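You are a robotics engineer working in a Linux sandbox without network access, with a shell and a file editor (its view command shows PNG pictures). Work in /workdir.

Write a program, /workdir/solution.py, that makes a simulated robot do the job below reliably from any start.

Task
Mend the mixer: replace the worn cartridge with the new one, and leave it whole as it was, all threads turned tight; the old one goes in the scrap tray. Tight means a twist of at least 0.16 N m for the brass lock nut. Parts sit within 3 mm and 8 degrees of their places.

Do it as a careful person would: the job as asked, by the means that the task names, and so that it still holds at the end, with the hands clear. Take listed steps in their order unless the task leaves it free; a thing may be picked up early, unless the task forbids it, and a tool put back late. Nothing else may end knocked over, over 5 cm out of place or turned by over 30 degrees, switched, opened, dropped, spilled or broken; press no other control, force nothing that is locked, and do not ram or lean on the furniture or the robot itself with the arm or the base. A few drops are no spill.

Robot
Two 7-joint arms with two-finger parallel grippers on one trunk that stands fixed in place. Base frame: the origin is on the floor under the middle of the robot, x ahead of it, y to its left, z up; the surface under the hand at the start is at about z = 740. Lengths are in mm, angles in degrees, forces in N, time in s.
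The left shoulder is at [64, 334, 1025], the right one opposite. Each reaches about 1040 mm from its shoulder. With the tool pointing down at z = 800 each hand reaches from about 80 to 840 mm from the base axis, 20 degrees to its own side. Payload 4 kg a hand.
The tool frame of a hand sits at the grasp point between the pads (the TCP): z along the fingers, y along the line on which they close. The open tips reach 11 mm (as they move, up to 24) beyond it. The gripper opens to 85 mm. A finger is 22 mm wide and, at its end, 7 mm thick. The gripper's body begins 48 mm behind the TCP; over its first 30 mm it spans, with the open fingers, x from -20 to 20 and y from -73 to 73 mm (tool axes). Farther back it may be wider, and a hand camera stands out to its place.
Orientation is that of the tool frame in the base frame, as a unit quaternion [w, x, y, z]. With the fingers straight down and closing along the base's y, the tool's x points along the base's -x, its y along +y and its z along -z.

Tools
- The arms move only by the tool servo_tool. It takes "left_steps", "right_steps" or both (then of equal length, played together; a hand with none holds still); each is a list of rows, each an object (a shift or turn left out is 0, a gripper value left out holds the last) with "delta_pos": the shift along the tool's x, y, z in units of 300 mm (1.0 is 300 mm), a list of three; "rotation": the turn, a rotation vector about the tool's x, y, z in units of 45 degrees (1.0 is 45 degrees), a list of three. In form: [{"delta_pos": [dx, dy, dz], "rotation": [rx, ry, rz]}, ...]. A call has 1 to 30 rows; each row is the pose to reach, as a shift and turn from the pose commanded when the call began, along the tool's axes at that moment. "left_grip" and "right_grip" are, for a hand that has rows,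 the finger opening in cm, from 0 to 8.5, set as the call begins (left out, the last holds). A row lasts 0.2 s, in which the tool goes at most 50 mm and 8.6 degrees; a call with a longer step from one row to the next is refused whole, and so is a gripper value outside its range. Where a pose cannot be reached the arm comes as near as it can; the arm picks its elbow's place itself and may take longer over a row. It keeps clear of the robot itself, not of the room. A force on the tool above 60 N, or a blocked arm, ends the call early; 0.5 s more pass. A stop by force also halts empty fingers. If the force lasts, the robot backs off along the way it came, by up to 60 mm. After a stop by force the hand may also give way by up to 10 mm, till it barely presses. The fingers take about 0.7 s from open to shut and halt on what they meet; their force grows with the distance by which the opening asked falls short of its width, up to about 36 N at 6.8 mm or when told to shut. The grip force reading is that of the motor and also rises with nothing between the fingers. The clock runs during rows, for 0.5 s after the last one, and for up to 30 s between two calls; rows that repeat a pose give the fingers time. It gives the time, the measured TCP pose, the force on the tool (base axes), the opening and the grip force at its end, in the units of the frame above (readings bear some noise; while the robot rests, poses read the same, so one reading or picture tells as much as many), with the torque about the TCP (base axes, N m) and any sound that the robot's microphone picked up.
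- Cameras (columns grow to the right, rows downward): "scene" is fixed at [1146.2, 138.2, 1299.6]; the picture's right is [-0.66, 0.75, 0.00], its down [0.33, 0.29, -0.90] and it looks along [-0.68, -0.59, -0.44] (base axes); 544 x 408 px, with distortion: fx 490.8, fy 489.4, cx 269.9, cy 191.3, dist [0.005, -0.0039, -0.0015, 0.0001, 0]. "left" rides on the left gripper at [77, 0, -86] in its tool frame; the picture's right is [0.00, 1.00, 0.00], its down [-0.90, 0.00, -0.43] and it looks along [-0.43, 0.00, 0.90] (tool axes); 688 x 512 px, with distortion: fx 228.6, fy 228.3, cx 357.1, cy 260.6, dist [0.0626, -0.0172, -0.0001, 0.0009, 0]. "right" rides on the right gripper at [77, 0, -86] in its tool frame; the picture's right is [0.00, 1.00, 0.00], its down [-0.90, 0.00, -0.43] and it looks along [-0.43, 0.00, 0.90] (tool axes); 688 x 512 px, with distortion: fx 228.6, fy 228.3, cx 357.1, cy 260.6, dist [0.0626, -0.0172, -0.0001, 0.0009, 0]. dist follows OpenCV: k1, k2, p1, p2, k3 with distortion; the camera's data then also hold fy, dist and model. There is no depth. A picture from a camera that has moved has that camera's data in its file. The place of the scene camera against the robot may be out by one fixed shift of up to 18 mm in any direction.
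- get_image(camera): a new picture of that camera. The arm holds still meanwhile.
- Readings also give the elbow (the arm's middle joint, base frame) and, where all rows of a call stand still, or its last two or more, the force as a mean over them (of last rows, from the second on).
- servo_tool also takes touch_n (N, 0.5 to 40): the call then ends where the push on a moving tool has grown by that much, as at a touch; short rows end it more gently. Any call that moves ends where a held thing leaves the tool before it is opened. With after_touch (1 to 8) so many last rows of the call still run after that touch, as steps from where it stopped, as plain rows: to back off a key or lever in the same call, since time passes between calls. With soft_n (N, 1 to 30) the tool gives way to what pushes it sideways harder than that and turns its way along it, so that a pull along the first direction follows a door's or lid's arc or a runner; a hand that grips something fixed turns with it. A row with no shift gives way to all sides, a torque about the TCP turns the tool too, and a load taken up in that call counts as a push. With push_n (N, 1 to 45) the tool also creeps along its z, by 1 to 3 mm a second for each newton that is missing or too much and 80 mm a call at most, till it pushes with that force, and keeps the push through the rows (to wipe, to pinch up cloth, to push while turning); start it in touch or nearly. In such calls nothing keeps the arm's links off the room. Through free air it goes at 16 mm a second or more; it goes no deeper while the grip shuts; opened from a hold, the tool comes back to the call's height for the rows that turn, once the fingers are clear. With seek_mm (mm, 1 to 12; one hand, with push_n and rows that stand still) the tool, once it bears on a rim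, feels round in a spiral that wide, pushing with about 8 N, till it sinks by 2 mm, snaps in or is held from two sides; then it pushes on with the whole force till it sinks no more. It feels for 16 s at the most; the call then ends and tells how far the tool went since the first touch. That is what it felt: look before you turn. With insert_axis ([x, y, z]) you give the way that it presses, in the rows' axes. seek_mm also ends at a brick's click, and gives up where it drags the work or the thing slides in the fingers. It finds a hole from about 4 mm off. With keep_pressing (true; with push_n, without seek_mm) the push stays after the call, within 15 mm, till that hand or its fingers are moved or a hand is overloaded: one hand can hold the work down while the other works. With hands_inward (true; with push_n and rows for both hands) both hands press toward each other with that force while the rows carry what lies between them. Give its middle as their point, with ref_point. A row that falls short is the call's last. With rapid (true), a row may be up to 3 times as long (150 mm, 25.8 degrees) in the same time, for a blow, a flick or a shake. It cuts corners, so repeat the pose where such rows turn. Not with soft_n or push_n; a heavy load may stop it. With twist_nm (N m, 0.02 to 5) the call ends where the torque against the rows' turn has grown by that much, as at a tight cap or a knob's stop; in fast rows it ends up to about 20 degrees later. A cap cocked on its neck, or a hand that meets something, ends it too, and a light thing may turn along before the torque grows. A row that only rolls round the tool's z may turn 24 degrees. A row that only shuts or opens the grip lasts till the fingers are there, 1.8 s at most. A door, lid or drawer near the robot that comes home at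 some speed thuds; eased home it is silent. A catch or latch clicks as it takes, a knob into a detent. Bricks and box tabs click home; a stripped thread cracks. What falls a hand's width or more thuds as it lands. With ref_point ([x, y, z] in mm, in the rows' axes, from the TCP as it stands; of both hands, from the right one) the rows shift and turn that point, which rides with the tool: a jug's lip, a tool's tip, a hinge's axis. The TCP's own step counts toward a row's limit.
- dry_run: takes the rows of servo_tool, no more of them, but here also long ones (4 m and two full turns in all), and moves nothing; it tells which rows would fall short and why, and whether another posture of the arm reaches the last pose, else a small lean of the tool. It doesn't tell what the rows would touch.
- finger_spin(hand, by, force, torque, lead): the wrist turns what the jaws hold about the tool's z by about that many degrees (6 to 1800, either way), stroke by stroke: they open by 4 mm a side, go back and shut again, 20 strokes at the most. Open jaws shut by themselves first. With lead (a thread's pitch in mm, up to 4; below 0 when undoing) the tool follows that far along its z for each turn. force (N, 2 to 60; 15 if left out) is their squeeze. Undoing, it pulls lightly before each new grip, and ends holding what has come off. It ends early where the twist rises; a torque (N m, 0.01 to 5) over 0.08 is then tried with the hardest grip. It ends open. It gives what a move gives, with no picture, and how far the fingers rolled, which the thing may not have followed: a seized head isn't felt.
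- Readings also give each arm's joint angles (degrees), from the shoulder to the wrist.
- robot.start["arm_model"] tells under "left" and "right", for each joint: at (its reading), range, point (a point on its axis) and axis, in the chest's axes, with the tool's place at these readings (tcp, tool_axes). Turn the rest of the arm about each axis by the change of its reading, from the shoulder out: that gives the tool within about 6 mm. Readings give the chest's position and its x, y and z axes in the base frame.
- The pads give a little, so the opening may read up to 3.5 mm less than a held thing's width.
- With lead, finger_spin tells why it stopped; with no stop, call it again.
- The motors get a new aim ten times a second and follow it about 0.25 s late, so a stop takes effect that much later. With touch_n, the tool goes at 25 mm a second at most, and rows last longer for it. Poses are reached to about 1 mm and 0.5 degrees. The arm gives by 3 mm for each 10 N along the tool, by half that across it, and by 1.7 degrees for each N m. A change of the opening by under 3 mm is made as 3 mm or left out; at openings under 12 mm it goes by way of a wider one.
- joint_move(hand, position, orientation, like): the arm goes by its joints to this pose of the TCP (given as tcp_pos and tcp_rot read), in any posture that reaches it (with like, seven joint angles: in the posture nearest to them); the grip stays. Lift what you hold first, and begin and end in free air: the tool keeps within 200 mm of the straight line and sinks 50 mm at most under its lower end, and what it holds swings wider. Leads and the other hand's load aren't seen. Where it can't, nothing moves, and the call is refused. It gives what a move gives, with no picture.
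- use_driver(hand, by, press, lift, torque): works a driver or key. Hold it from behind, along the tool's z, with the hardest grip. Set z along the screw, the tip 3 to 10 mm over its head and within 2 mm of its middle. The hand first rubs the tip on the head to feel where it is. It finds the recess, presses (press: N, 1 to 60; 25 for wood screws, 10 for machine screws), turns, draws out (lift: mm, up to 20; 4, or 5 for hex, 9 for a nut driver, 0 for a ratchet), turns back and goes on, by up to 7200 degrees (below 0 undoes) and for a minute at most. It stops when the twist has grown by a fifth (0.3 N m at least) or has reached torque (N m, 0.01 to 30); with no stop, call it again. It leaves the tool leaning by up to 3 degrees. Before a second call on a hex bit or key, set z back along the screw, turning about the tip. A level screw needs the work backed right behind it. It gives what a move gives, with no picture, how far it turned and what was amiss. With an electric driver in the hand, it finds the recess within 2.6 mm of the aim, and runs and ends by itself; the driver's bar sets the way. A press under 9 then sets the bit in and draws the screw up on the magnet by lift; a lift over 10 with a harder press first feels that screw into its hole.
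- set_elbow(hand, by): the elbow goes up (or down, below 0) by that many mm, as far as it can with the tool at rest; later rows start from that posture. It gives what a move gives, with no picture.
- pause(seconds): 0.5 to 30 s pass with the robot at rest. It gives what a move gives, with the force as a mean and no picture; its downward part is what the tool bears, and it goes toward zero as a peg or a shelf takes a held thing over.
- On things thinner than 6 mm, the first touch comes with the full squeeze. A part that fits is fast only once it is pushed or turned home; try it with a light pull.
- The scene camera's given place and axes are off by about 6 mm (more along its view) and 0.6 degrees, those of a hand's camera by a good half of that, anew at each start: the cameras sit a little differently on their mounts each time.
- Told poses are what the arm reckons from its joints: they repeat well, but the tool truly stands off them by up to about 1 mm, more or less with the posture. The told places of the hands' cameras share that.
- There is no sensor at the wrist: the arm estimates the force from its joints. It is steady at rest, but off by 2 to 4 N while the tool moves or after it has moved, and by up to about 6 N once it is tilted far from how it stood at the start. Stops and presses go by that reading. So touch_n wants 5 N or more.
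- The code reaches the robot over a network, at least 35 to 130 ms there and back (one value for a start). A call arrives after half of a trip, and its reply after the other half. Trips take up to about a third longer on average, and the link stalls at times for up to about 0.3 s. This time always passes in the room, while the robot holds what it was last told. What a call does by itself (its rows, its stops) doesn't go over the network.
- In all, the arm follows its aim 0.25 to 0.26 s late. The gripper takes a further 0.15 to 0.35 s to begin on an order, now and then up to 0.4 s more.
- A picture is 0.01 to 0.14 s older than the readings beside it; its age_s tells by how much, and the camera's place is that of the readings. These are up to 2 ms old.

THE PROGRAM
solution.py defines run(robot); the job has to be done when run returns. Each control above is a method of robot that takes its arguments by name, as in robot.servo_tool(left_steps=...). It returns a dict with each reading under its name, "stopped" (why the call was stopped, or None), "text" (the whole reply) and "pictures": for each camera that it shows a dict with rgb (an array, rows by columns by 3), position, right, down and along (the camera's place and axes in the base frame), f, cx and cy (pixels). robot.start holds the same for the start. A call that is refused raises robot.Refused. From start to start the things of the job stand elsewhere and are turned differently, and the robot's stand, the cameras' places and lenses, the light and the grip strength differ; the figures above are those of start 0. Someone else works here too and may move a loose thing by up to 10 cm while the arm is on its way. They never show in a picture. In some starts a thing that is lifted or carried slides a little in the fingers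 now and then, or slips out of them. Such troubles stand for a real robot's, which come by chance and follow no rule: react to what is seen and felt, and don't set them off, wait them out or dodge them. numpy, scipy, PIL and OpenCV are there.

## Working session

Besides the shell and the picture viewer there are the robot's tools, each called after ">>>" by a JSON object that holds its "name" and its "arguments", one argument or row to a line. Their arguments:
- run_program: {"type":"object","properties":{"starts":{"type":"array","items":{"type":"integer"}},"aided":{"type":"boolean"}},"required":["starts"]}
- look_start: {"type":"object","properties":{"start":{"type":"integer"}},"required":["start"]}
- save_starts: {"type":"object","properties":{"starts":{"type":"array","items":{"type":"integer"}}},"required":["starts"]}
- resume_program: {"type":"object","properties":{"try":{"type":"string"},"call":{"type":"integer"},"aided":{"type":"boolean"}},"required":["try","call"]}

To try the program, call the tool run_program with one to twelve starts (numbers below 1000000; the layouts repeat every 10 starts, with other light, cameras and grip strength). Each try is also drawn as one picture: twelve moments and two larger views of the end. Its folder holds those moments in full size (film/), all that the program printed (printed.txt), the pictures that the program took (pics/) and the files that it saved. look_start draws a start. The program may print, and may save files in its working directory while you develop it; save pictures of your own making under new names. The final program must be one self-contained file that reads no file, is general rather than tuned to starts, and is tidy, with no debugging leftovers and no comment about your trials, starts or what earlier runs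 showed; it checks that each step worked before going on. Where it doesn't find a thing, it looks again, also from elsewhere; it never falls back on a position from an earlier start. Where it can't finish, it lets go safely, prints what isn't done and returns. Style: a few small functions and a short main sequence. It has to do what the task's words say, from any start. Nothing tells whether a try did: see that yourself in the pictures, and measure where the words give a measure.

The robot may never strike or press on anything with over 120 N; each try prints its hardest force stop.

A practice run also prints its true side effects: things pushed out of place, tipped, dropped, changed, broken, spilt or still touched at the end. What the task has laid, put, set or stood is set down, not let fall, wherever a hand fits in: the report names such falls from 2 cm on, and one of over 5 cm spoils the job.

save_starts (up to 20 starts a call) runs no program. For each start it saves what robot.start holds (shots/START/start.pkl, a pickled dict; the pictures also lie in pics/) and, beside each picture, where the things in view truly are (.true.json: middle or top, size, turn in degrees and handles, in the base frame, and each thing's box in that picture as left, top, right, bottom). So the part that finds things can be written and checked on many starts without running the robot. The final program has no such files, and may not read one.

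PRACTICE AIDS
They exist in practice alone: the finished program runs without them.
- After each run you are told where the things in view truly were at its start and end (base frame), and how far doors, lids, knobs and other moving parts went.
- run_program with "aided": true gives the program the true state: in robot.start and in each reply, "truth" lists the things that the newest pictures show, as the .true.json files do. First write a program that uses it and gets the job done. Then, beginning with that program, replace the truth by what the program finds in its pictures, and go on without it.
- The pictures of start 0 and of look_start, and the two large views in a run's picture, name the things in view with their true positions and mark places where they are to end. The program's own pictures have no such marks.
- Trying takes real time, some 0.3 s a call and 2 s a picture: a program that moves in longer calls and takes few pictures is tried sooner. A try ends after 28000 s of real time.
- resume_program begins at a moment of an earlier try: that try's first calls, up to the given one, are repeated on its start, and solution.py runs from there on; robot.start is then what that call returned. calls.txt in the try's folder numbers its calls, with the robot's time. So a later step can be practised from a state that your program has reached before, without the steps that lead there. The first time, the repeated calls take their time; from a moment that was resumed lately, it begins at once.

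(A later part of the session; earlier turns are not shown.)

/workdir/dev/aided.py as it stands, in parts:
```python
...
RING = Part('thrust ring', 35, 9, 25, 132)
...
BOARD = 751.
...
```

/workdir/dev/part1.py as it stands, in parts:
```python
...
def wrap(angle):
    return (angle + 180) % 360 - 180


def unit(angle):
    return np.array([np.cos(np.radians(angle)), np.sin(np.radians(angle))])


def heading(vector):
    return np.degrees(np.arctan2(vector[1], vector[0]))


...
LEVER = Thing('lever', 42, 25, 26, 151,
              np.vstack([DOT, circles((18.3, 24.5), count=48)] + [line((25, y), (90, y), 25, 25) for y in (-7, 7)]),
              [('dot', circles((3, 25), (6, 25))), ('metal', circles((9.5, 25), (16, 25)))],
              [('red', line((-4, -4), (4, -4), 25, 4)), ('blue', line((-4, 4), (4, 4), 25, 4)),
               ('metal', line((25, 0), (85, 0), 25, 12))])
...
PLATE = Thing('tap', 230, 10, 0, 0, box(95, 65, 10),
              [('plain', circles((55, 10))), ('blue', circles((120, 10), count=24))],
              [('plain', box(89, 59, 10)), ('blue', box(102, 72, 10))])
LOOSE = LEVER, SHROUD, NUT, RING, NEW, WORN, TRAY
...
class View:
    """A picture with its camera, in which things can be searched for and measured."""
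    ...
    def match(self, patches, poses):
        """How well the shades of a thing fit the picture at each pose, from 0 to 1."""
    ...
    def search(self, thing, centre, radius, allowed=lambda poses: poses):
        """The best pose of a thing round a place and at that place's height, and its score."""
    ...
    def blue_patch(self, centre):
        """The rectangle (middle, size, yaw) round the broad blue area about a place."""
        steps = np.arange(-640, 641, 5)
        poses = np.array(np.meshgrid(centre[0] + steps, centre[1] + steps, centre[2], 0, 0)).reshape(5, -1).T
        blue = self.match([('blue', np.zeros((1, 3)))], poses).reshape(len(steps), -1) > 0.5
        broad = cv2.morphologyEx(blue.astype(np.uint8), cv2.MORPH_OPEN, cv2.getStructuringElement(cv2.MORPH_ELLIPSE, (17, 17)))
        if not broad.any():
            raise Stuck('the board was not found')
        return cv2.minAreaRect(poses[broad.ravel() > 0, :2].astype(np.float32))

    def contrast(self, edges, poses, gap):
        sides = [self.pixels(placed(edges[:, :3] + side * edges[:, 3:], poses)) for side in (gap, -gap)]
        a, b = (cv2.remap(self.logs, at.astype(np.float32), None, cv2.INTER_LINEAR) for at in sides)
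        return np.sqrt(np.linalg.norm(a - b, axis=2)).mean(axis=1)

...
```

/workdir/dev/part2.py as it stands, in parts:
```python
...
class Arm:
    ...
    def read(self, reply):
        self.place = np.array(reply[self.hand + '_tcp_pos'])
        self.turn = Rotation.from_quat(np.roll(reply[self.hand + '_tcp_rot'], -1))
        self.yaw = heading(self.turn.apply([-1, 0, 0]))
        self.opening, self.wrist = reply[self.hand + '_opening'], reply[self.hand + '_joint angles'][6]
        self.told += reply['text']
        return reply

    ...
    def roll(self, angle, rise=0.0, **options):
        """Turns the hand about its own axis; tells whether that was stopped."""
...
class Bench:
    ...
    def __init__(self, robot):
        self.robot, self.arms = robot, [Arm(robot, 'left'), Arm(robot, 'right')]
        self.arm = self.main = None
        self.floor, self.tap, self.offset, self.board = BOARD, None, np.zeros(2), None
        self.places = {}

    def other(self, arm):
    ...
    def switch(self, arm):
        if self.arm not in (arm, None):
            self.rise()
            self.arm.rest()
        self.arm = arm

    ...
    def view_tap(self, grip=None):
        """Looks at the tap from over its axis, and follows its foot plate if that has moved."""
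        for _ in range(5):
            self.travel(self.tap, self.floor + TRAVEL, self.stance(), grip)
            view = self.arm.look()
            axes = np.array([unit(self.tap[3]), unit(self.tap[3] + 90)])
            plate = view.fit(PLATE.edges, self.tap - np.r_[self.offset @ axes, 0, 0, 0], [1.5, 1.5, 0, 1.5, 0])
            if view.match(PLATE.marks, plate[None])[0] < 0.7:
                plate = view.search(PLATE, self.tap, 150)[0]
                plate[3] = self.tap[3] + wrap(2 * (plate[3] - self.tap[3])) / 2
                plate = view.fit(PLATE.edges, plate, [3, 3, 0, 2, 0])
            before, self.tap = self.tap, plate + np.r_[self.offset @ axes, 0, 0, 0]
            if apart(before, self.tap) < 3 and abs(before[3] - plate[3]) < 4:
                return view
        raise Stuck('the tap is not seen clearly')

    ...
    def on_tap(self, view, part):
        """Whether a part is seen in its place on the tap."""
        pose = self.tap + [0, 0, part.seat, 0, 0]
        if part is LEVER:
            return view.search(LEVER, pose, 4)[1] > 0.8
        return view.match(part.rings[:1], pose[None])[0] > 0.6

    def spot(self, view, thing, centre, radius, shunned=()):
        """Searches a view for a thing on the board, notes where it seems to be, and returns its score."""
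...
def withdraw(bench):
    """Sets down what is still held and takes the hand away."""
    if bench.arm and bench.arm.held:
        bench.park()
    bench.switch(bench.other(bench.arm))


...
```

```bash
cd /workdir; cat dev/data.py; cat dev/t8.py; cat dev/mont.py; cat dev/aided_lib.py | head -80; cat shots/0/pics/*scene*.true.json | head -120
```

```text
import numpy as np, cv2, pickle, glob
from scipy.spatial.transform import Rotation as Rot
np.set_printoptions(precision=2, suppress=True, linewidth=170)
def load(f):
    f=f[:-4]; p=pickle.load(open(f+'.pkl','rb')); p['rgb']=cv2.imread(f+'.png')[:,:,::-1].copy(); p['name']=f; return p
def files(pat): return sorted(glob.glob('/workdir/runs/'+pat+'.png'))
def unit(a): return np.array([np.cos(np.radians(a)), np.sin(np.radians(a))])
def where(p,name):
    t=p['truth'][name]; c=np.array(t['centre'][:2])
    return np.append(c+38*unit(t['yaw']) if name=='tap lever' else c, t['foot_top_z'][0])
import json
def start(s):
    st=pickle.load(open(f'/workdir/shots/{s}/start.pkl','rb')); T={}
    for h in ('scene','left','right'):
        for t in json.load(open(f'/workdir/shots/{s}/pics/000_{h}.true.json'))['things']:
            if 'centre' in t and 'size' in t: T[t['name']]=t
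    return st,T
import sys,time; sys.path.insert(0,'/workdir/dev')
from data import *; from part1 import *
CAL=pickle.load(open('/workdir/dev/cal.pkl','rb'))
N={'tap lever':LEVER,'chrome shroud':SHROUD,'brass lock nut':NUT,'thrust ring':RING,'new cartridge':NEW,'worn cartridge':WORN}
for run in CAL:
    err,tap,z=CAL[run]; p=load(files(run+'/v001*')[0]); v=View(p); d=p['truth']['tap lever']['yaw']+180
    c,size,yaw=v.blue_patch(np.r_[tap,751]); print(run,(c-tap)@np.c_[unit(d),unit(d+90)],np.array(size),round(yaw-d,1), [ (np.round(a[:2]-where(p,n)[:2]),round(b,2)) for n,t in (('new cartridge',NEW),('scrap tray',TRAY)) for a,b in [v.search(t,np.r_[tap,751],350)]], v.search(LEVER,np.r_[tap,902],100)[1], v.search(PLATE,np.r_[tap,751],8))
    for f in files(run+'/v*_mounted')+files(run+'/v*_on')+files(run+'/v*_over_tap'):
        if run=='016_start12' and int(f.split('/v')[-1][:3])>32 or run not in('016_start5','016_start9'): continue
        v=View(load(f),err); T=np.r_[tap,z-176,d,0]
        print('   ',f.split('/')[-1][5:-4].ljust(26),' '.join('%s %.2f'%(t.name[:4],v.search(t,T+[0,0,t.seat,0,0],4)[1] if t is LEVER else v.match(t.rings[:1],(T+[0,0,t.seat,0,0])[None])[0]) for t in N.values()),'plate %.2f'%v.match(PLATE.marks,T[None])[0], 'off8 %.2f'%v.match(PLATE.marks,(T+[*(12*unit(d)),0,0,0])[None])[0], 'c %.2f %.2f'%(v.contrast(PLATE.edges,T[None],1.5)[0],v.contrast(PLATE.edges,(T+[*(12*unit(d)),0,0,0])[None],1.5)[0]))
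import sys,cv2,numpy as np
# mont.py out cols scale [x0,y0,x1,y1|-] files
out,cols,sc,crop=sys.argv[1],int(sys.argv[2]),float(sys.argv[3]),sys.argv[4]
ims=[]
for f in sys.argv[5:]:
    im=cv2.imread(f)
    if crop!='-':
        x0,y0,x1,y1=map(int,crop.split(',')); im=im[y0:y1,x0:x1]
    im=cv2.resize(im,None,fx=sc,fy=sc,interpolation=cv2.INTER_CUBIC if sc>1 else cv2.INTER_AREA)
    cv2.putText(im,'/'.join(f.split('/')[-2:])[:-4],(4,14),0,0.45,(0,255,255),1)
    ims.append(im)
H=max(i.shape[0] for i in ims);W=max(i.shape[1] for i in ims)
o=np.zeros((H*((len(ims)+cols-1)//cols),W*cols,3),np.uint8)
for k,i in enumerate(ims): o[k//cols*H:k//cols*H+i.shape[0],k%cols*W:k%cols*W+i.shape[1]]=i
cv2.imwrite(out,o)
import numpy as np, cv2, pickle
from collections import namedtuple
from scipy.spatial.transform import Rotation as Rot
np.set_printoptions(precision=1, suppress=True, linewidth=160)

Part = namedtuple('Part', 'name width height hold seat')
LEVER = Part('tap lever', 42, 25, 26, 151)
SHROUD = Part('chrome shroud', 53, 48, 40, 102)
NUT = Part('brass lock nut', 48, 42, 38, 103)
RING = Part('thrust ring', 35, 9, 25, 132)
WORN = Part('worn cartridge', 35, 91, 67, 76)
NEW = Part('new cartridge', 35, 91, 67, 76)
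BOARD = 751.

class Stuck(Exception): pass
def down(yaw): return Rot.from_euler('z', yaw, degrees=True) * Rot.from_quat([0, 1, 0, 0])
def wrap(a): return (a + 180) % 360 - 180
def unit(a): return np.array([np.cos(np.radians(a)), np.sin(np.radians(a))])
def heading(v): return np.degrees(np.arctan2(v[1], v[0]))
TRUTH = {}; COUNT = [0]
def note(r):
    for t in r.get('truth') or []:
        if 'centre' in t and 'size' in t:
            old = TRUTH.get(t['name'])
            if old is None or np.abs(np.subtract(old['centre'], t['centre'])).max() > 1.5 or abs(old['tilt'] - t['tilt']) > 1:
                print('        TRUE', t['name'], t['centre'], 'yaw', t['yaw'], 'tilt', t['tilt'], t['foot_top_z'])
            TRUTH[t['name']] = t
def where(name):
    t = TRUTH[name]; c = np.array(t['centre'][:2])
    return c + 38 * unit(t['yaw']) if name == 'tap lever' else c

class Arm:
    def __init__(s, robot, hand):
        s.robot, s.hand, s.side = robot, hand, 1 if hand == 'left' else -1
        s.shoulder = np.array([62., 333. * s.side])
        s.read(robot.start); s.aim, s.aim_yaw = s.pos, s.yaw; s.aim_rot = s.rot
    def read(s, r, tag=''):
        s.r = r; g = lambda k: r[s.hand + '_' + k]
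        s.pos = np.array(g('tcp_pos')); s.rot = Rot.from_quat(np.roll(g('tcp_rot'), -1))
        s.yaw = heading(s.rot.apply([-1, 0, 0])); s.opening = g('opening'); s.wrist = g('joint angles')[6]
        extra = [l[:140] for l in r['text'].split('\n') if not l.startswith(('stopped in', 'left_', 'right_', 'chest', 'time', 'pictures', 'left joints', 'right joints'))]
        print(f"[{r['time']:.1f}] {tag} {s.hand[0]} {s.pos} yaw {s.yaw:.1f} F {np.array(g('wrist_force'))} open {s.opening} gf {g('grip_force')} j4 {g('joint angles')[3]} j7 {s.wrist} {'STOP ' + r['stopped'][:100] if r['stopped'] else ''} {extra or ''}")
        return r
    def azimuth(s, xy): return heading(np.asarray(xy[:2]) - s.shoulder)
    def reaches(s, xy, z): return np.hypot(np.linalg.norm(xy[:2] - s.shoulder), z + 309 - 1025) < 724
    def servo(s, rows, grip=None, tag='', **kw):
        kw[s.hand + '_steps'] = rows
        if grip is not None: kw[s.hand + '_grip'] = grip / 10
        return s.read(s.robot.servo_tool(**kw), tag)
    def move(s, xy=None, z=None, yaw=None, grip=None, step=45, rest=0, tag='move', **kw):
        goal = np.append(s.aim[:2] if xy is None else xy, s.aim[2] if z is None else z)
        yaw = s.aim_yaw if yaw is None else yaw
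        for _ in range(6):
            rough = (yaw - s.azimuth(goal)) % 360 - (180 - s.side * s.wrist) + wrap(s.azimuth(goal) - s.azimuth(s.aim))
            turn = rough + wrap(yaw - s.aim_yaw - rough)
            if abs(wrap(yaw - s.aim_yaw)) < 3: turn = wrap(yaw - s.aim_yaw)
            dist = np.linalg.norm(goal - s.aim)
            n = int(max(1, np.ceil(dist / step), np.ceil(abs(turn) / 8)))
            m = min(n, 30 - rest, max(1, int(170 / max(abs(turn) / n, 1e-6))))
            path = [(s.aim + (goal - s.aim) * k / n, s.aim_yaw + turn * k / n) for k in range(1, m + 1)]
            back = s.aim_rot.inv()
            rows = [dict(delta_pos=(back.apply(p - s.aim) / 300).tolist(), rotation=((back * down(a)).as_rotvec(degrees=True) / 45).tolist()) for p, a in path]
            r = s.servo(rows + rows[-1:] * rest, grip, tag, **kw)
            p, a = path[-1]
            trust = 1 if r['stopped'] or np.linalg.norm(s.pos - p) > 2.5 else 0.3
            s.aim = p + trust * (s.pos - p); s.aim_yaw = a + trust * wrap(s.yaw - a)
            s.aim_rot = down(a) * Rot.from_rotvec(trust * (down(a).inv() * s.rot).as_rotvec())
            if m == n or r['stopped']: break
        return r
    def sync(s): s.aim, s.aim_yaw, s.aim_rot = s.pos, s.yaw, s.rot
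    def grip(s, mm): s.servo([{}], mm, 'grip'); return s.opening
    def look(s, tag):
        r = s.robot.get_image(camera=s.hand); p = r['pictures'][s.hand]
        COUNT[0] += 1; name = 'v%03d_%s' % (COUNT[0], tag.replace(' ', '_'))
        cv2.imwrite(name + '.png', p['rgb'][:, :, ::-1])
        note(r)
        pickle.dump(dict({k: v for k, v in p.items() if k != 'rgb'}, tcp=s.pos, q=s.rot.as_quat(), hand=s.hand, opening=s.opening, truth=dict(TRUTH), seen=[t['name'] for t in r['truth']]), open(name + '.pkl', 'wb'))
        print('      look', name)
    def spin(s, **kw):
        r = s.read(s.robot.finger_spin(hand=s.hand, **kw), 'spin'); s.sync(); return r
{"time_s": 0.0, "things": [{"name": "new cartridge", "centre": [477.0, -357.0, 796.0], "size": [35.0, 35.0, 91.0], "yaw": -7.0, "tilt": 0, "foot_top_z": [751.0, 842.0], "box": [303, 213, 322, 257]}, {"name": "tap lever", "centre": [699.0, -320.0, 913.0], "size": [119.0, 42.0, 25.0], "yaw": -135.0, "tilt": 3, "foot_top_z": [897.0, 928.0], "box": [233, 207, 260, 256]}, {"name": "chrome shroud", "centre": [672.0, -347.0, 877.0], "size": [53.0, 53.0, 48.0], "yaw": -135.0, "tilt": 0, "foot_top_z": [853.0, 901.0], "box": [230, 224, 264, 261]}, {"name": "scrap tray", "top": [465.0, -513.0, 755.0], "size": [102.0, 102.0], "yaw": 30.0}, {"name": "scrap tray", "centre": [465.0, -513.0, 763.0], "size": [110.0, 110.0, 25.0], "yaw": -150.0, "tilt": 0, "foot_top_z": [751.0, 776.0], "box": [230, 202, 287, 238]}]}
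```

```bash
cd /workdir; cat dev/aided.py | sed -n 1,400p; ls runs/016_start5 | head -100
```

```text
import numpy as np, cv2, pickle
from collections import namedtuple
from scipy.spatial.transform import Rotation as Rot
np.set_printoptions(precision=1, suppress=True, linewidth=160)

Part = namedtuple('Part', 'name width height hold seat')
LEVER = Part('tap lever', 42, 25, 26, 151)
SHROUD = Part('chrome shroud', 53, 48, 40, 102)
NUT = Part('brass lock nut', 48, 42, 38, 103)
RING = Part('thrust ring', 35, 9, 25, 132)
WORN = Part('worn cartridge', 35, 91, 67, 76)
NEW = Part('new cartridge', 35, 91, 67, 76)
BOARD = 751.

class Stuck(Exception): pass
def down(yaw): return Rot.from_euler('z', yaw, degrees=True) * Rot.from_quat([0, 1, 0, 0])
def wrap(a): return (a + 180) % 360 - 180
def unit(a): return np.array([np.cos(np.radians(a)), np.sin(np.radians(a))])
def heading(v): return np.degrees(np.arctan2(v[1], v[0]))
TRUTH = {}; COUNT = [0]
def note(r):
    for t in r.get('truth') or []:
        if 'centre' in t and 'size' in t:
            old = TRUTH.get(t['name'])
            if old is None or np.abs(np.subtract(old['centre'], t['centre'])).max() > 1.5 or abs(old['tilt'] - t['tilt']) > 1:
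                print('        TRUE', t['name'], t['centre'], 'yaw', t['yaw'], 'tilt', t['tilt'], t['foot_top_z'])
            TRUTH[t['name']] = t
def where(name):
    t = TRUTH[name]; c = np.array(t['centre'][:2])
    return c + 38 * unit(t['yaw']) if name == 'tap lever' else c

class Arm:
    def __init__(s, robot, hand):
        s.robot, s.hand, s.side = robot, hand, 1 if hand == 'left' else -1
        s.shoulder = np.array([62., 333. * s.side])
        s.read(robot.start); s.aim, s.aim_yaw = s.pos, s.yaw; s.aim_rot = s.rot
    def read(s, r, tag=''):
        s.r = r; g = lambda k: r[s.hand + '_' + k]
        s.pos = np.array(g('tcp_pos')); s.rot = Rot.from_quat(np.roll(g('tcp_rot'), -1))
        s.yaw = heading(s.rot.apply([-1, 0, 0])); s.opening = g('opening'); s.wrist = g('joint angles')[6]
        extra = [l[:140] for l in r['text'].split('\n') if not l.startswith(('stopped in', 'left_', 'right_', 'chest', 'time', 'pictures', 'left joints', 'right joints'))]
        print(f"[{r['time']:.1f}] {tag} {s.hand[0]} {s.pos} yaw {s.yaw:.1f} F {np.array(g('wrist_force'))} open {s.opening} gf {g('grip_force')} j4 {g('joint angles')[3]} j7 {s.wrist} {'STOP ' + r['stopped'][:100] if r['stopped'] else ''} {extra or ''}")
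        return r
    def azimuth(s, xy): return heading(np.asarray(xy[:2]) - s.shoulder)
    def reaches(s, xy, z): return np.hypot(np.linalg.norm(xy[:2] - s.shoulder), z + 309 - 1025) < 724
    def servo(s, rows, grip=None, tag='', **kw):
        kw[s.hand + '_steps'] = rows
        if grip is not None: kw[s.hand + '_grip'] = grip / 10
        return s.read(s.robot.servo_tool(**kw), tag)
    def move(s, xy=None, z=None, yaw=None, grip=None, step=45, rest=0, tag='move', **kw):
        goal = np.append(s.aim[:2] if xy is None else xy, s.aim[2] if z is None else z)
        yaw = s.aim_yaw if yaw is None else yaw
        for _ in range(6):
            rough = (yaw - s.azimuth(goal)) % 360 - (180 - s.side * s.wrist) + wrap(s.azimuth(goal) - s.azimuth(s.aim))
            turn = rough + wrap(yaw - s.aim_yaw - rough)
            if abs(wrap(yaw - s.aim_yaw)) < 3: turn = wrap(yaw - s.aim_yaw)
            dist = np.linalg.norm(goal - s.aim)
            n = int(max(1, np.ceil(dist / step), np.ceil(abs(turn) / 8)))
            m = min(n, 30 - rest, max(1, int(170 / max(abs(turn) / n, 1e-6))))
            path = [(s.aim + (goal - s.aim) * k / n, s.aim_yaw + turn * k / n) for k in range(1, m + 1)]
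            back = s.aim_rot.inv()
            rows = [dict(delta_pos=(back.apply(p - s.aim) / 300).tolist(), rotation=((back * down(a)).as_rotvec(degrees=True) / 45).tolist()) for p, a in path]
            r = s.servo(rows + rows[-1:] * rest, grip, tag, **kw)
            p, a = path[-1]
            trust = 1 if r['stopped'] or np.linalg.norm(s.pos - p) > 2.5 else 0.3
            s.aim = p + trust * (s.pos - p); s.aim_yaw = a + trust * wrap(s.yaw - a)
            s.aim_rot = down(a) * Rot.from_rotvec(trust * (down(a).inv() * s.rot).as_rotvec())
            if m == n or r['stopped']: break
        return r
    def sync(s): s.aim, s.aim_yaw, s.aim_rot = s.pos, s.yaw, s.rot
    def grip(s, mm): s.servo([{}], mm, 'grip'); return s.opening
    def look(s, tag):
        r = s.robot.get_image(camera=s.hand); p = r['pictures'][s.hand]
        COUNT[0] += 1; name = 'v%03d_%s' % (COUNT[0], tag.replace(' ', '_'))
        cv2.imwrite(name + '.png', p['rgb'][:, :, ::-1])
        note(r)
        pickle.dump(dict({k: v for k, v in p.items() if k != 'rgb'}, tcp=s.pos, q=s.rot.as_quat(), hand=s.hand, opening=s.opening, truth=dict(TRUTH), seen=[t['name'] for t in r['truth']]), open(name + '.pkl', 'wb'))
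        print('      look', name)
    def spin(s, **kw):
        r = s.read(s.robot.finger_spin(hand=s.hand, **kw), 'spin'); s.sync(); return r
    def roll(s, by, rise=0., **kw):
        n = int(np.ceil(abs(by) / 24))
        rows = [dict(delta_pos=[0, 0, -rise * k / n / 300], rotation=[0, 0, -by * k / n / 45]) for k in range(1, n + 1)]
        r = s.servo(rows, None, 'roll', **kw)
        s.aim = s.aim + [0, 0, rise]; s.aim_yaw += by; s.aim_rot = s.aim_rot * Rot.from_euler('z', -by, degrees=True)
        if r['stopped']: s.sync()
        return r
    def rel(s): return (s.aim_yaw - s.azimuth(s.aim)) % 360
    def top(s, xy): return min(1000, 716 + np.sqrt(max(0, 726 ** 2 - np.sum((xy - s.shoulder) ** 2))))

class Job:
    def __init__(j, robot):
        note(robot.start)
        j.arms = [Arm(robot, 'left'), Arm(robot, 'right')]
        j.tap = where('chrome shroud'); j.dir = TRUTH['tap lever']['yaw'] + 180
        need = [(j.tap, 965)]
        def cost(a): return (not a.reaches(j.tap, 975), sum(not a.reaches(where(n), 890) for n in ('scrap tray', 'new cartridge') if n in TRUTH), np.linalg.norm(j.tap - a.shoulder))
        j.main, j.helper = sorted(j.arms, key=cost)
        j.yaw = j.dir; j.spots = {}
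    def rest(j, a):
        a.move(a.shoulder + [280, 120 * a.side], 1110, a.side * 80, 85)
    def free_spot(j, arms, lever=False):
        best = None
        for u in range(-340, 400, 10):
            for v in range(-60, 151, 10):
                p = j.tap + u * unit(j.dir) + v * unit(j.dir + 90)
                if not all(a.reaches(p, 930) for a in arms): continue
                pts = [p] + ([p + 50 * unit(j.dir), p + 85 * unit(j.dir)] if lever else [])
                d = [np.hypot(u - np.clip(u, 0, 170), v) - 115, max(abs(u) - 95, abs(v) - 65) - 45]
                for q in pts:
                    d += [np.linalg.norm(q - where('scrap tray')) - 135, np.linalg.norm(q - where('new cartridge')) - 110] + [np.linalg.norm(q - o) - 80 for o in j.spots.values()]
                if min(d) < 0: continue
                c = np.hypot(u, v)
                if best is None or c < best[0]: best = c, p
        if best is None: raise Stuck('no spot')
        return best[1]
    def travel(j, a, xy, z, yaw, grip=None, hang=24):
        safe = 751 + 177 + 6 + hang
        a.move(z=min(max(a.aim[2], safe), a.top(a.aim[:2])), step=30)
        a.move(xy, min(max(z, safe), a.top(xy)), yaw, grip, step=35)
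        a.move(z=z, step=35)
    def held(j, a, part, tag):
        a.look(part.name + '_' + tag)
        t = TRUTH[part.name]
        off = a.rot.inv().apply(np.append(where(part.name), t['foot_top_z'][0]) - a.pos)
        print('   HELD', part.name, tag, off, 'tilt', t['tilt'], 'opening', a.opening)
        if abs(a.opening - part.width) > 4: raise Stuck('lost ' + part.name)
        return off
    def take_off(j, part):
        a = j.main
        j.travel(a, j.tap, 955, j.yaw, part.width + 20); a.look(part.name + '_mounted')
        a.move(z=BOARD + part.seat + part.hold, step=12, rest=1)
        if part is NUT:
            for k in range(8):
                if k: a.grip(58)
                a.roll(32 - a.rel()); a.grip(0); a.roll(296 if k < 5 else 60, 1.64 if k < 5 else .3)
                if k >= 4 and not a.move(z=a.aim[2] + 10, step=2, touch_n=8, tag='pull')['stopped']: break
            a.look('nut_off')
        else:
            a.grip(0); a.look(part.name + '_gripped')
        a.move(j.tap, z=max(BOARD + 173 + part.hold if part is not WORN else 945, 950), step=8)
        j.held(a, part, 'lifted')
    def set_down(j, a, part, xy, yaw, floor=BOARD):
        j.travel(a, xy, floor + part.hold + 35, yaw, hang=part.hold - 8)
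        j.held(a, part, 'over_spot')
        if a.move(z=floor + part.hold - 8, step=4, touch_n=6)['stopped'] is None: raise Stuck('no touch')
        a.grip(part.width + 20)
        a.move(z=floor + part.height + 45, step=25); a.look(part.name + '_left')
        j.spots[part.name] = xy
    def pick(j, a, part, yaw):
        for k in range(4):
            xy = where(part.name)
            j.travel(a, xy, BOARD + part.height + 45, yaw, part.width + 22); a.look(part.name + '_over')
            if np.linalg.norm(where(part.name) - xy) > 3: print('   MOVED', part.name); continue
            a.move(z=BOARD + part.hold, step=5, touch_n=10); a.look(part.name + '_between')
            if np.linalg.norm(where(part.name) - xy) > 3: print('   MOVED LATE', part.name); continue
            a.grip(0); a.move(z=a.aim[2] + 30, step=10); j.held(a, part, 'picked'); j.spots.pop(part.name, None)
            return
        raise Stuck('pick')
    def put_on(j, part):
        a = j.main
        j.travel(a, j.tap, max(BOARD + 173 + part.hold if part is not NEW else 950, 950), j.yaw if part is not NUT else a.azimuth(j.tap) + 325, hang=part.hold - 8 if part is not NEW else 16)
        off = j.held(a, part, 'over_tap')
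        a.move(j.tap - (a.rot.apply(off))[:2], rest=1)
        r = a.move(z=BOARD + part.seat + part.hold - 6, step=4, touch_n=7)
        a.look(part.name + '_seated')
        print('   SEAT', part.name, a.pos[2] - off[2] - BOARD - part.seat)
        if part is NUT:
            for k in range(4):
                if k: a.grip(58); a.roll(328 - a.rel()); a.grip(0)
                a.roll(32 - a.rel(), -(a.rel() - 32) / 180, twist_nm=0.5)
            a.look('nut_run')
            for k in range(4):
                if a.spin(by=1800, lead=2, force=20, torque=0.3)['stopped']: break
            a.spin(by=90, lead=2, force=20, torque=0.3)
        else: a.grip(part.width + 20)
        a.move(j.tap, z=955, step=20)
        if part is SHROUD:
            a.move(yaw=j.yaw, grip=28); a.move(z=932, step=15); a.move(z=915, step=3, touch_n=6)
            a.servo([{}] * 10, push_n=32, tag='press'); a.look('pressed'); a.sync()
            a.move(z=965, step=20); a.move(z=955, grip=70)
        a.move(yaw=j.yaw); a.look(part.name + '_on')
    def clear_yaw(j, a, xy):
        for yaw in (j.dir, j.dir + 180):
            cam = xy - 77 * unit(yaw)
            if np.linalg.norm(cam - j.tap) > 70 and 25 < (yaw - a.azimuth(xy)) % 360 < 335: return yaw
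        return j.dir + 90

def run(robot):
    j = Job(robot); a = j.main; h = j.helper
    print('main', a.hand)
    try:
        j.rest(h)
        a.move(j.tap + 60 * unit(j.dir + 90), 1040 if a.top(j.tap) > 999 else a.top(j.tap + 60 * unit(j.dir + 90)), j.dir + 90, 85); a.look('survey')
        j.travel(a, j.tap, min(1000, a.top(j.tap)), j.yaw); a.look('cal')
        for dy, du, dv, z in ((0, 0, 0, 950), (90, 0, 0, 950), (180, 0, 0, 950), (180, 0, 50, 975), (90, 0, 50, 975), (0, 60, 30, 975)):
            a.move(j.tap + du * unit(j.dir) + dv * unit(j.dir + 90), z, j.yaw + dy); a.look('cal')
        a.move(j.tap, 962, j.yaw, grip=0); a.move(z=940, step=3, touch_n=6, tag='TOUCH lever'); a.look('touch'); a.move(z=962)
        for part in (LEVER, SHROUD, NUT, RING):
            if part is SHROUD:
                j.travel(a, j.tap, 955, j.yaw, 28); a.move(z=932, step=15); a.move(z=915, step=3, touch_n=6, tag='TOUCH shroud'); a.move(z=955)
            j.take_off(part)
            xy = j.free_spot([a], part is LEVER)
            j.set_down(a, part, xy, j.yaw if part is LEVER else j.clear_yaw(a, xy))
            if part is LEVER: j.spots['arm1'] = xy + 45 * unit(j.dir); j.spots['arm2'] = xy + 80 * unit(j.dir)
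        j.take_off(WORN)
        b = a
        if not a.reaches(where('scrap tray'), 870):
            xy = j.free_spot([a, h]); j.set_down(a, WORN, xy, j.clear_yaw(a, xy)); a.move(z=min(980, a.top(xy))); j.rest(a); b = h
            j.pick(b, WORN, j.clear_yaw(b, xy))
        for k in range(3):
            xy = where('scrap tray'); yaw = j.clear_yaw(b, xy)
            j.travel(b, xy, 870, yaw, hang=50); b.look('tray')
            if np.linalg.norm(where('scrap tray') - xy) < 5: break
            print('   MOVED tray')
        j.held(b, WORN, 'tray')
        b.move(z=810, step=4, touch_n=6); b.grip(55); b.move(z=min(885, b.top(xy)), step=25); b.look('tray_left')
        if not a.reaches(where('new cartridge'), 885):
            if b is a: a.move(z=min(980, a.top(xy))); j.rest(a)
            b = h; j.pick(h, NEW, j.clear_yaw(h, where('new cartridge')))
            xy = j.free_spot([a, h]); j.set_down(h, NEW, xy, j.clear_yaw(h, xy))
        if b is h: h.move(z=min(980, h.top(h.aim[:2]))); j.rest(h)
        for part in (NEW, RING, NUT, SHROUD, LEVER):
            j.pick(a, part, j.yaw if part is LEVER else j.clear_yaw(a, where(part.name)))
            j.put_on(part)
        print('DONE')
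    except Stuck as e:
        print('STUCK', e)
        for b in j.arms:
            if b.pos[2] < 1050:
                b.move(z=b.top(b.aim[:2])); b.look('stuck')
        r = robot.get_image(camera='scene'); note(r)
calls.txt
film
film.png
pics
printed.txt
solution.py
v001_survey.pkl
v001_survey.png
v002_cal.pkl
v002_cal.png
v003_cal.pkl
v003_cal.png
v004_cal.pkl
v004_cal.png
v005_cal.pkl
v005_cal.png
v006_cal.pkl
v006_cal.png
v007_cal.pkl
v007_cal.png
v008_cal.pkl
v008_cal.png
v009_touch.pkl
v009_touch.png
v010_tap_lever_mounted.pkl
v010_tap_lever_mounted.png
v011_tap_lever_gripped.pkl
v011_tap_lever_gripped.png
v012_tap_lever_lifted.pkl
v012_tap_lever_lifted.png
v013_tap_lever_over_spot.pkl
v013_tap_lever_over_spot.png
v014_tap_lever_left.pkl
v014_tap_lever_left.png
v015_chrome_shroud_mounted.pkl
v015_chrome_shroud_mounted.png
v016_chrome_shroud_gripped.pkl
v016_chrome_shroud_gripped.png
v017_chrome_shroud_lifted.pkl
v017_chrome_shroud_lifted.png
v018_chrome_shroud_over_spot.pkl
v018_chrome_shroud_over_spot.png
v019_chrome_shroud_left.pkl
v019_chrome_shroud_left.png
v020_brass_lock_nut_mounted.pkl
v020_brass_lock_nut_mounted.png
v021_nut_off.pkl
v021_nut_off.png
v022_brass_lock_nut_lifted.pkl
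v022_brass_lock_nut_lifted.png
v023_brass_lock_nut_over_spot.pkl
v023_brass_lock_nut_over_spot.png
v024_brass_lock_nut_left.pkl
v024_brass_lock_nut_left.png
v025_thrust_ring_mounted.pkl
v025_thrust_ring_mounted.png
v026_thrust_ring_gripped.pkl
v026_thrust_ring_gripped.png
v027_thrust_ring_lifted.pkl
v027_thrust_ring_lifted.png
v028_thrust_ring_over_spot.pkl
v028_thrust_ring_over_spot.png
v029_thrust_ring_left.pkl
v029_thrust_ring_left.png
v030_worn_cartridge_mounted.pkl
v030_worn_cartridge_mounted.png
v031_worn_cartridge_gripped.pkl
v031_worn_cartridge_gripped.png
v032_worn_cartridge_lifted.pkl
v032_worn_cartridge_lifted.png
v033_tray.pkl
v033_tray.png
v034_worn_cartridge_tray.pkl
v034_worn_cartridge_tray.png
v035_tray_left.pkl
v035_tray_left.png
v036_new_cartridge_over.pkl
v036_new_cartridge_over.png
v037_new_cartridge_between.pkl
v037_new_cartridge_between.png
v038_new_cartridge_picked.pkl
v038_new_cartridge_picked.png
v039_new_cartridge_over_spot.pkl
v039_new_cartridge_over_spot.png
v040_new_cartridge_left.pkl
v040_new_cartridge_left.png
v041_new_cartridge_over.pkl
v041_new_cartridge_over.png
v042_new_cartridge_between.pkl
v042_new_cartridge_between.png
v043_new_cartridge_picked.pkl
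v043_new_cartridge_picked.png
v044_new_cartridge_over_tap.pkl
v044_new_cartridge_over_tap.png
v045_new_cartridge_seated.pkl
v045_new_cartridge_seated.png
v046_new_cartridge_on.pkl
v046_new_cartridge_on.png
v047_thrust_ring_over.pkl
v047_thrust_ring_over.png
```

```bash
cd /workdir; cat > dev/debug.py <<'EOF'


# ================================================================ DEV ONLY
import pickle, time, sys
np.set_printoptions(precision=1, suppress=True, linewidth=170)
TRUTH, COUNT, NOW = {}, [0], [0.]
NAMES = {'lever': 'tap lever', 'shroud': 'chrome shroud', 'lock nut': 'brass lock nut'}

def _note(r):
    for t in r.get('truth') or []:
        if 'centre' in t and 'size' in t:
            old = TRUTH.get(t['name'])
            if old is None or np.abs(np.subtract(old['centre'], t['centre'])).max() > 1.5 or abs(old['tilt'] - t['tilt']) > 1:
                print('        TRUE', t['name'], t['centre'], 'yaw', t['yaw'], 'tilt', t['tilt'], t['foot_top_z'])
            TRUTH[t['name']] = t

def _true(thing):
    t = TRUTH.get(NAMES.get(thing.name, thing.name))
    if t is None: return None
    c = np.array(t['centre'][:2])
    return np.r_[c + 38 * unit(t['yaw']) if thing is LEVER else c, t['foot_top_z'][0], t['yaw'] + 180, t['tilt']]

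class Proxy:
    def __init__(s, robot): s.robot, s.start, s.Refused = robot, robot.start, robot.Refused
    def __getattr__(s, name):
        def call(**kw):
            r = getattr(s.robot, name)(**kw)
            hand = kw.get('hand') or kw.get('camera') or ('left' if 'left_steps' in kw else 'right')
            NOW[0] = r['time']
            if name == 'get_image':
                _note(r); COUNT[0] += 1; p = r['pictures'][hand]
                f = sys._getframe(2); tag = f.f_code.co_name + '_' + f.f_back.f_code.co_name
                nm = 'v%03d_%s' % (COUNT[0], tag)
                cv2.imwrite(nm + '.png', p['rgb'][:, :, ::-1])
                h = hand if hand != 'scene' else 'left'
                pickle.dump(dict({k: v for k, v in p.items() if k != 'rgb'}, tcp=np.array(r[h + '_tcp_pos']), q=np.roll(r[h + '_tcp_rot'], -1), hand=hand, opening=r[h + '_opening'], truth=dict(TRUTH)), open(nm + '.pkl', 'wb'))
                print(f'[{r["time"]:.1f}] look {nm}')
                return r
            g = lambda k: r[hand + '_' + k]
            yaw = heading(Rotation.from_quat(np.roll(g('tcp_rot'), -1)).apply([-1, 0, 0]))
            extra = [l[:140] for l in r['text'].split('\n') if l and not l.startswith(('stopped', 'left_', 'right_', 'chest', 'time', 'pictures', 'left joints', 'right joints'))]
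            opts = {k: v for k, v in kw.items() if 'steps' not in k and k not in ('hand', 'position', 'orientation', 'like')}
            f, st = sys._getframe(1), []
            while f and f.f_code.co_name != 'attempt' and len(st) < 5:
                if f.f_code.co_name not in ('servo', 'move'): st.append(f.f_code.co_name)
                f = f.f_back
            print(f"[{r['time']:.1f}] {'<'.join(st[:2])} {hand[0]} {np.array(g('tcp_pos'))} yaw {yaw:.1f} F {np.array(g('wrist_force'))} open {g('opening')} J {np.round(g('joint angles')).astype(int)} {opts or ''} {'STOP ' + r['stopped'][:100] if r['stopped'] else ''} {extra or ''}")
            return r
        return call

def _log(cls, name, fmt):
    old = getattr(cls, name)
    def new(self, *a, **k):
        t = time.process_time(); r = old(self, *a, **k)
        print('      .', name, fmt(self, r, *a, **k), '(%.1fs)' % (time.process_time() - t) if time.process_time() - t > 1 else ''); return r
    setattr(cls, name, new)

def _err(thing, pose):
    t = _true(thing)
    return '' if t is None else f'ERR {pose[:3] - t[:3]} tilt {t[4]}' + (f' yaw {wrap(pose[3] - t[3]):.1f}' if thing is LEVER else '')
def _fit(v, r, edges, pose, spread):
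    th = [t for t in (*LOOSE, PLATE) if t.edges is edges]
    return f"{th[0].name if th else 'dot'} {r} from {np.array(pose)} c {v.contrast(edges, r[None], 1)[0]:.2f} " + ' '.join(_err(t, r) for t in th)
_log(View, 'search', lambda v, r, thing, c, rad, *a: f'{thing.name} r{rad} {r[0]} {r[1]:.2f} {_err(thing, r[0])}')
_log(View, 'fit', _fit)
_log(View, 'blue_patch', lambda v, r, *a: r)
_log(Bench, 'calibrate', lambda b, r: f'mount {np.round(b.arm.mount * 10)}/10 tap {b.tap} floor {b.floor:.1f}')
_log(Bench, 'true_up', lambda b, r, p: f'tap {b.tap} offset {b.offset}')
_log(Bench, 'on_tap', lambda b, r, v, part: f'{part.name} {r} {v.match(part.rings[:1], (b.tap + [0, 0, part.seat, 0, 0])[None])[0]:.2f}')
_log(Bench, 'free_spot', lambda b, r, part, *a: f'{part.name} {r}')
_log(Arm, 'feel', lambda a, r, z: f'{r:.1f}')
_attempt, _run = attempt, run
def attempt(bench, step, part):
    print(f'=== [{NOW[0]:.0f}]', step.__name__, part.name); return _attempt(bench, step, part)
def run(robot):
    _note(robot.start); _run(Proxy(robot))
EOF
cat > dev/build.sh <<'EOF'
#!/bin/bash
cd /workdir
if [ "$1" = final ]; then cat dev/part1.py dev/part2.py > solution.py; else cat dev/part1.py dev/part2.py dev/debug.py > solution.py; fi
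python -m pyflakes solution.py 2>/dev/null; python -c "import ast;ast.parse(open('solution.py').read())"; wc -l solution.py
EOF
chmod +x dev/build.sh
python - <<'EOF'
import re
p='/workdir/dev/part1.py'; s=open(p).read()
s=s.replace("""        blue = self.match([('blue', np.zeros((1, 3)))], poses).reshape(len(steps), -1) > 0.5
        broad = cv2.morphologyEx(blue.astype(np.uint8), cv2.MORPH_OPEN, cv2.getStructuringElement(cv2.MORPH_ELLIPSE, (17, 17)))
""","""        blue = self.match([('blue', np.zeros((1, 3)))], poses).reshape(len(steps), -1) > 0.5
        broad = cv2.morphologyEx(blue.astype(np.uint8), cv2.MORPH_OPEN, cv2.getStructuringElement(cv2.MORPH_ELLIPSE, (11, 11)))
""")
open(p,'w').write(s)
EOF
python dev/t8.py | grep -v '^    '
```

```text
016_start5 [30. 45.] [830. 280.] 0.0 [(array([-1., -1.]), np.float64(0.6)), (array([ 2., -1.]), np.float64(0.9))] 0.9953498059230981 (array([619.17,  79.97, 751.  ,  90.  ,   0.  ]), np.float64(0.9095436447941623))
016_start9 [31.82 40.66] [820.24 279.31] 0.0 [(array([ 76., 293.]), np.float64(0.0)), (array([9., 1.]), np.float64(0.95))] 0.9976190707915222 (array([ 680.38, -346.51,  751.  ,   45.  ,    0.  ]), np.float64(0.9136437572908158))
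016_start12 [27.5 47.5] [275. 805.] -90.0 [(array([1., 9.]), np.float64(0.72)), (array([-3., 12.]), np.float64(0.94))] 0.9905973682498157 (array([512.46, 179.42, 751.  ,  90.  ,   0.  ]), np.float64(0.9092144993062025))
016_start7 [30. 45.] [290. 840.] -90.0 [(array([3., 0.]), np.float64(0.34)), (array([2., 9.]), np.float64(0.89))] 0.984331931094161 (array([621.61,  80.86, 751.  ,  90.  ,   0.  ]), np.float64(0.9126426627939992))
014_start0 [26.52 42.43] [823.78 282.84] 0.0 [(array([ 6., -2.]), np.float64(0.38)), (array([ 9., -2.]), np.float64(0.89))] 0.9957243438701653 (array([ 672.88, -347.47,  751.  ,   45.  ,    0.  ]), np.float64(0.9117040025749542))
014_start8 [27.5 42.5] [285. 835.] -90.0 [(array([ 5., -1.]), np.float64(0.63)), (array([11.,  5.]), np.float64(0.88))] 0.9899354577064514 (array([720.78, 180.69, 751.  ,  90.  ,   0.  ]), np.float64(0.9097137662941712))
```

```bash
cd /workdir; python - <<'EOF'
p='/workdir/dev/part2.py'; s=open(p).read()
def rep(a,b):
    global s
    assert s.count(a)==1,(s.count(a),a); s=s.replace(a,b)
rep("""        self.arm = self.main = None
        self.floor, self.tap, self.offset, self.board = BOARD, None, np.zeros(2), None
        self.places = {}
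""","""        self.arm = self.main = self.arms[0]
        self.floor, self.board, self.places = BOARD, None, {}
        self.tap, self.offset = None, np.zeros(2)  # the offset leads from the foot plate's middle to the axis
        self.lever_set = self.lever_turn = 0       # the lever's yaw against the tap, and against the hand
""")
rep("""        if self.arm not in (arm, None):
""","""        if arm is not self.arm:
""")
rep("""            axes = np.array([unit(self.tap[3]), unit(self.tap[3] + 90)])
            plate = view.fit(PLATE.edges, self.tap - np.r_[self.offset @ axes, 0, 0, 0], [1.5, 1.5, 0, 1.5, 0])
            if view.match(PLATE.marks, plate[None])[0] < 0.7:
                plate = view.search(PLATE, self.tap, 150)[0]
                plate[3] = self.tap[3] + wrap(2 * (plate[3] - self.tap[3])) / 2
                plate = view.fit(PLATE.edges, plate, [3, 3, 0, 2, 0])
            before, self.tap = self.tap, plate + np.r_[self.offset @ axes, 0, 0, 0]
""","""            offset = np.r_[self.offset @ [unit(self.tap[3]), unit(self.tap[3] + 90)], 0, 0, 0]
            found = view.search(PLATE, self.tap, 150)[0]
            found[3] = self.tap[3] + wrap(2 * (found[3] - self.tap[3])) / 2
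            plates = np.array([view.fit(PLATE.edges, self.tap - offset, [1.5, 1.5, 0, 1.5, 0]),
                               view.fit(PLATE.edges, found, [4, 4, 0, 2, 0])])
            plate = plates[np.argmax(view.contrast(PLATE.edges, plates, 1) * [1.1, 1])]
            before, self.tap = self.tap, plate + offset
""")
rep("pose[None])[0] > 0.6\n\n    def spot","pose[None])[0] > (0.4 if part is RING else 0.7)\n\n    def spot")
rep("if bench.arm and bench.arm.held:","if bench.arm.held:")
open(p,'w').write(s)
EOF
dev/build.sh
```

```text
894 solution.py
```

>>> {"name": "run_program", "arguments": {
  "starts": [3],
  "aided": true
}}

```text
start 3: the program crashed; ended at 14 s after 5 calls; force stops 0; side effects: none; picture: runs/017_start3/film.png
truly, at the start (base frame, mm): new cartridge middle [576.0, -145.0, 796.0], turned 130.0 degrees; tap lever middle [571.0, 68.0, 913.0], turned -90.0 degrees; chrome shroud middle [571.0, 30.0, 877.0], turned -90.0 degrees; scrap tray top [546.0, -270.0, 755.0], turned 90.0 degrees; mixer tap body middle [571.0, 67.0, 809.0], turned -90.0 degrees; blue work board middle [526.0, 60.0, 745.0], turned -90.0 degrees; scrap tray middle [546.0, -270.0, 763.0], turned -90.0 degrees
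truly, at the end (base frame, mm): new cartridge middle [576.0, -145.0, 796.0], turned 130.0 degrees; tap lever middle [571.0, 68.0, 913.0], turned -90.0 degrees; chrome shroud middle [571.0, 30.0, 877.0], turned -90.0 degrees; scrap tray top [546.0, -270.0, 755.0], turned 90.0 degrees; mixer tap body middle [571.0, 67.0, 809.0], turned -90.0 degrees; blue work board middle [526.0, 60.0, 745.0], turned -90.0 degrees; mixer leaflet middle [862.0, 66.0, 873.0], turned -75.0 degrees; scrap tray middle [546.0, -270.0, 763.0], turned -90.0 degrees
yaw 130.0 tilt 0 [751.0, 842.0]
        TRUE tap lever [571.0, 68.0, 913.0] yaw -90.0 tilt 3 [897.0, 928.0]
        TRUE chrome shroud [571.0, 30.0, 877.0] yaw -90.0 tilt 0 [853.0, 901.0]
        TRUE mixer tap body [571.0, 67.0, 809.0] yaw -90.0 tilt 0 [751.0, 867.0]
        TRUE blue work board [526.0, 60.0, 745.0] yaw -90.0 tilt 0 [740.0, 751.0]
        TRUE scrap tray [546.0, -270.0, 763.0] yaw -90.0 tilt 0 [751.0, 776.0]
=== [0] prepare tap
[2.7] rest<survey l [ 339.7  456.1 1110.1] yaw 99.8 F [-2.1  0.7  0.9] open 85.2 J [-26  -1  -1  96   0  85 105]   
[5.6] rest<survey r [ 338.6 -455.3 1109.7] yaw -99.8 F [-0.3  1.4  1.4] open 85.2 J [-32  -1  -7  96   0  85 105]   
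      . search tap r650 [582.3  47.7 751.   90.    0. ] 0.81  (1.3s)
      . search tap r650 [567.   24.7 751.   93.    0. ] 0.82  (1.2s)
      . search tap r650 [567.   32.3 751.   90.    0. ] 0.87  (1.4s)
[13.4] travel<overlook l [ 508.6   31.7 1039.4] yaw -179.8 F [-0.1  1.9 -0.7] open 85.2 J [ 28  33 -10  62   6  85 -37]   
[14.4] travel<overlook l [ 508.6   32.2 1039.8] yaw -179.8 F [-0.1  1.8 -0.2] open 85.2 J [ 28  33 -10  63   6  85 -37]   
Traceback (most recent call last):
  File "solution.py", line 894, in run
    _note(robot.start); _run(Proxy(robot))
                        ~~~~^^^^^^^^^^^^^^
  File "solution.py", line 810, in run
    attempt(bench, *steps[0])
    ~~~~~~~^^^^^^^^^^^^^^^^^^
  File "solution.py", line 892, in attempt
    print(f'=== [{NOW[0]:.0f}]', step.__name__, part.name); return _attempt(bench, step, part)
                                                                   ~~~~~~~~^^^^^^^^^^^^^^^^^^^
  File "solution.py", line 787, in attempt
    return step(bench, part)
  File "solution.py", line 776, in prepare
    bench.survey()
    ~~~~~~~~~~~~^^
  File "solution.py", line 408, in survey
    if score > 0.7 and self.overlook():
                       ~~~~~~~~~~~~~^^
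  File "solution.py", line 427, in overlook
    view = self.arm.look()
  File "solution.py", line 347, in look
    return View(self.read(self.robot.get_image(camera=self.hand))['pictures'][self.hand], self.mount)
                          ~~~~~~~~~~~~~~~~~~~~^^^^^^^^^^^^^^^^^^
  File "solution.py", line 847, in call
    NOW[0] = r['time']
             ~^^^^^^^^
KeyError: 'time'
```

```bash
cd /workdir; python - <<'EOF'
p='/workdir/dev/part2.py'; s=open(p).read()
def rep(a,b):
    global s
    assert s.count(a)==1,(s.count(a),a); s=s.replace(a,b)
rep("View(self.read(self.robot.get_image(camera=self.hand))['pictures'][self.hand], self.mount)","View(self.robot.get_image(camera=self.hand)['pictures'][self.hand], self.mount)")
open(p,'w').write(s)
p='/workdir/dev/debug.py'; s=open(p).read()
rep("""            NOW[0] = r['time']
            if name == 'get_image':
                _note(r);""","""            if name != 'get_image': NOW[0] = r['time']; LAST[0] = r
            if name == 'get_image':
                _note(r); r0 = r;""")
rep("""                h = hand if hand != 'scene' else 'left'
""","""                h = hand if hand != 'scene' else 'left'; r = LAST[0]
""")
rep("""                return r
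            g =""","""                return r0
            g =""")
rep("TRUTH, COUNT, NOW = {}, [0], [0.]","TRUTH, COUNT, NOW, LAST = {}, [0], [0.], [None]")
open(p,'w').write(s)
EOF
dev/build.sh
```

```text
894 solution.py
```

>>> {"name": "run_program", "arguments": {
  "starts": [3],
  "aided": true
}}

```text
start 3: the program ran to its end; ended at 342 s after 173 calls; force stops 0; side effects: none; picture: runs/018_start3/film.png
truly, at the start (base frame, mm): new cartridge middle [576.0, -145.0, 796.0], turned 130.0 degrees; tap lever middle [571.0, 68.0, 913.0], turned -90.0 degrees; chrome shroud middle [571.0, 30.0, 877.0], turned -90.0 degrees; scrap tray top [546.0, -270.0, 755.0], turned 90.0 degrees; mixer tap body middle [571.0, 67.0, 809.0], turned -90.0 degrees; blue work board middle [526.0, 60.0, 745.0], turned -90.0 degrees; scrap tray middle [546.0, -270.0, 763.0], turned -90.0 degrees
truly, at the end (base frame, mm): new cartridge middle [631.0, -120.0, 796.0], turned 130.0 degrees; thrust ring middle [462.0, 181.0, 755.0], turned -90.0 degrees; tap lever middle [441.0, 69.0, 763.0], turned -89.0 degrees; brass lock nut middle [461.0, -130.0, 772.0], turned -145.0 degrees; chrome shroud middle [442.0, -49.0, 775.0], turned -105.0 degrees; worn cartridge middle [547.0, -273.0, 800.0], turned -90.0 degrees; scrap tray top [546.0, -270.0, 755.0], turned 90.0 degrees; scrap tray middle [546.0, -270.0, 763.0], turned -90.0 degrees
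1.4 -4.1  2.8] tilt 1.0 ERR [ 25.4 299.9 157.8] tilt 0.0 
[320.2] put_on r [572.   31.5 977.5] yaw 90.2 F [0.5 0.8 0.8] open 34.7 J [  34   48   -3   45    2   87 -126]   
[323.6] feel<new r [572.1  31.2 933.4] yaw 90.2 F [-0.6 -0.1  0.7] open 34.7 J [  34   49   -3   52    2   79 -126] {'touch_n': 6.5} STOP stopped in row 14 (right hand): the force on the tool changed by as much as was asked; the commanded 
      . feel 42.2 
Stopped: the new cartridge did not go to its seat. Not done: put_on new cartridge, put_on thrust ring, put_on lock nut, put_on shroud, put_on lever
      . free_spot new cartridge [ 632.3 -120.9  750.8   90.     0. ] 
[325.0] rise<travel r [572.1  31.7 977.3] yaw 90.2 F [ 0.2 -0.1 -0.8] open 34.7 J [  34   48   -2   45    2   87 -126]   
[326.7] travel<set_down r [ 632.  -120.3  978. ] yaw 90.0 F [0.1 1.1 0.4] open 34.7 J [  19   45   -1   51    1   84 -110]   
[328.3] travel<set_down r [ 631.6 -121.4  847.8] yaw 90.0 F [ 0.2  0.8 -0.1] open 34.7 J [  19   51   -2   65    2   65 -111]   
[330.9] feel<new r [ 632.1 -121.6  817.8] yaw 90.0 F [-0.4 -0.3  2.3] open 34.7 J [  19   53   -2   66    2   61 -111] {'touch_n': 6.5} STOP stopped in row 10 (right hand): the force on the tool changed by as much as was asked; the commanded 
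      . feel 0.0 
[332.3] release<set_down r [ 632.1 -121.6  817.8] yaw 90.0 F [-0.4 -0.4  2.3] open 55.5 J [  19   53   -2   66    2   61 -111] {'right_grip': 5.5}  
[333.7] set_down<park r [ 631.7 -120.9  887.1] yaw 90.0 F [0.1 0.3 1.6] open 55.5 J [  19   48   -2   62    1   69 -111]   
[334.6] travel<hover r [ 631.7 -120.9  886.6] yaw 90.0 F [0.2 0.3 1.6] open 55.5 J [  19   48   -2   62    1   69 -111] {'right_grip': 5.7}  
        TRUE new cartridge [631.0, -120.0, 796.0] yaw 130.0 tilt 0 [751.0, 842.0]
[334.6] look v029_locate_park
      . search new cartridge r150 [ 632.3 -120.9  750.8   90.1    0. ] 0.96 ERR [ 1.3 -0.9 -0.2] tilt 0.0 
      . fit new cartridge [ 632.  -121.2  750.8   90.1    0. ] from [ 632.3 -120.9  750.8   90.1    0. ] c 0.65 ERR [ 1.  -1.2 -0.2] tilt 0.0 ERR [ 85.  151.8  -4.2] tilt 0.0 
[336.5] rise<switch r [ 631.8 -120.5  977.8] yaw 90.0 F [-0.3  0.2 -0.3] open 55.5 J [  20   45   -1   52    1   83 -110]   
[341.5] rest<switch r [ 350.7 -438.2 1104.5] yaw -108.0 F [-0.1  0.9  1. ] open 85.2 J [-38   0 -17  96   0  84  93] {'right_grip': 8.5}  
[342.4] rest<switch r [ 337.6 -454.4 1110.3] yaw -100.2 F [-0.6  0.8  0.6] open 85.2 J [-39  -1 -15  96   0  85 104] {'right_grip': 8.5}
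```

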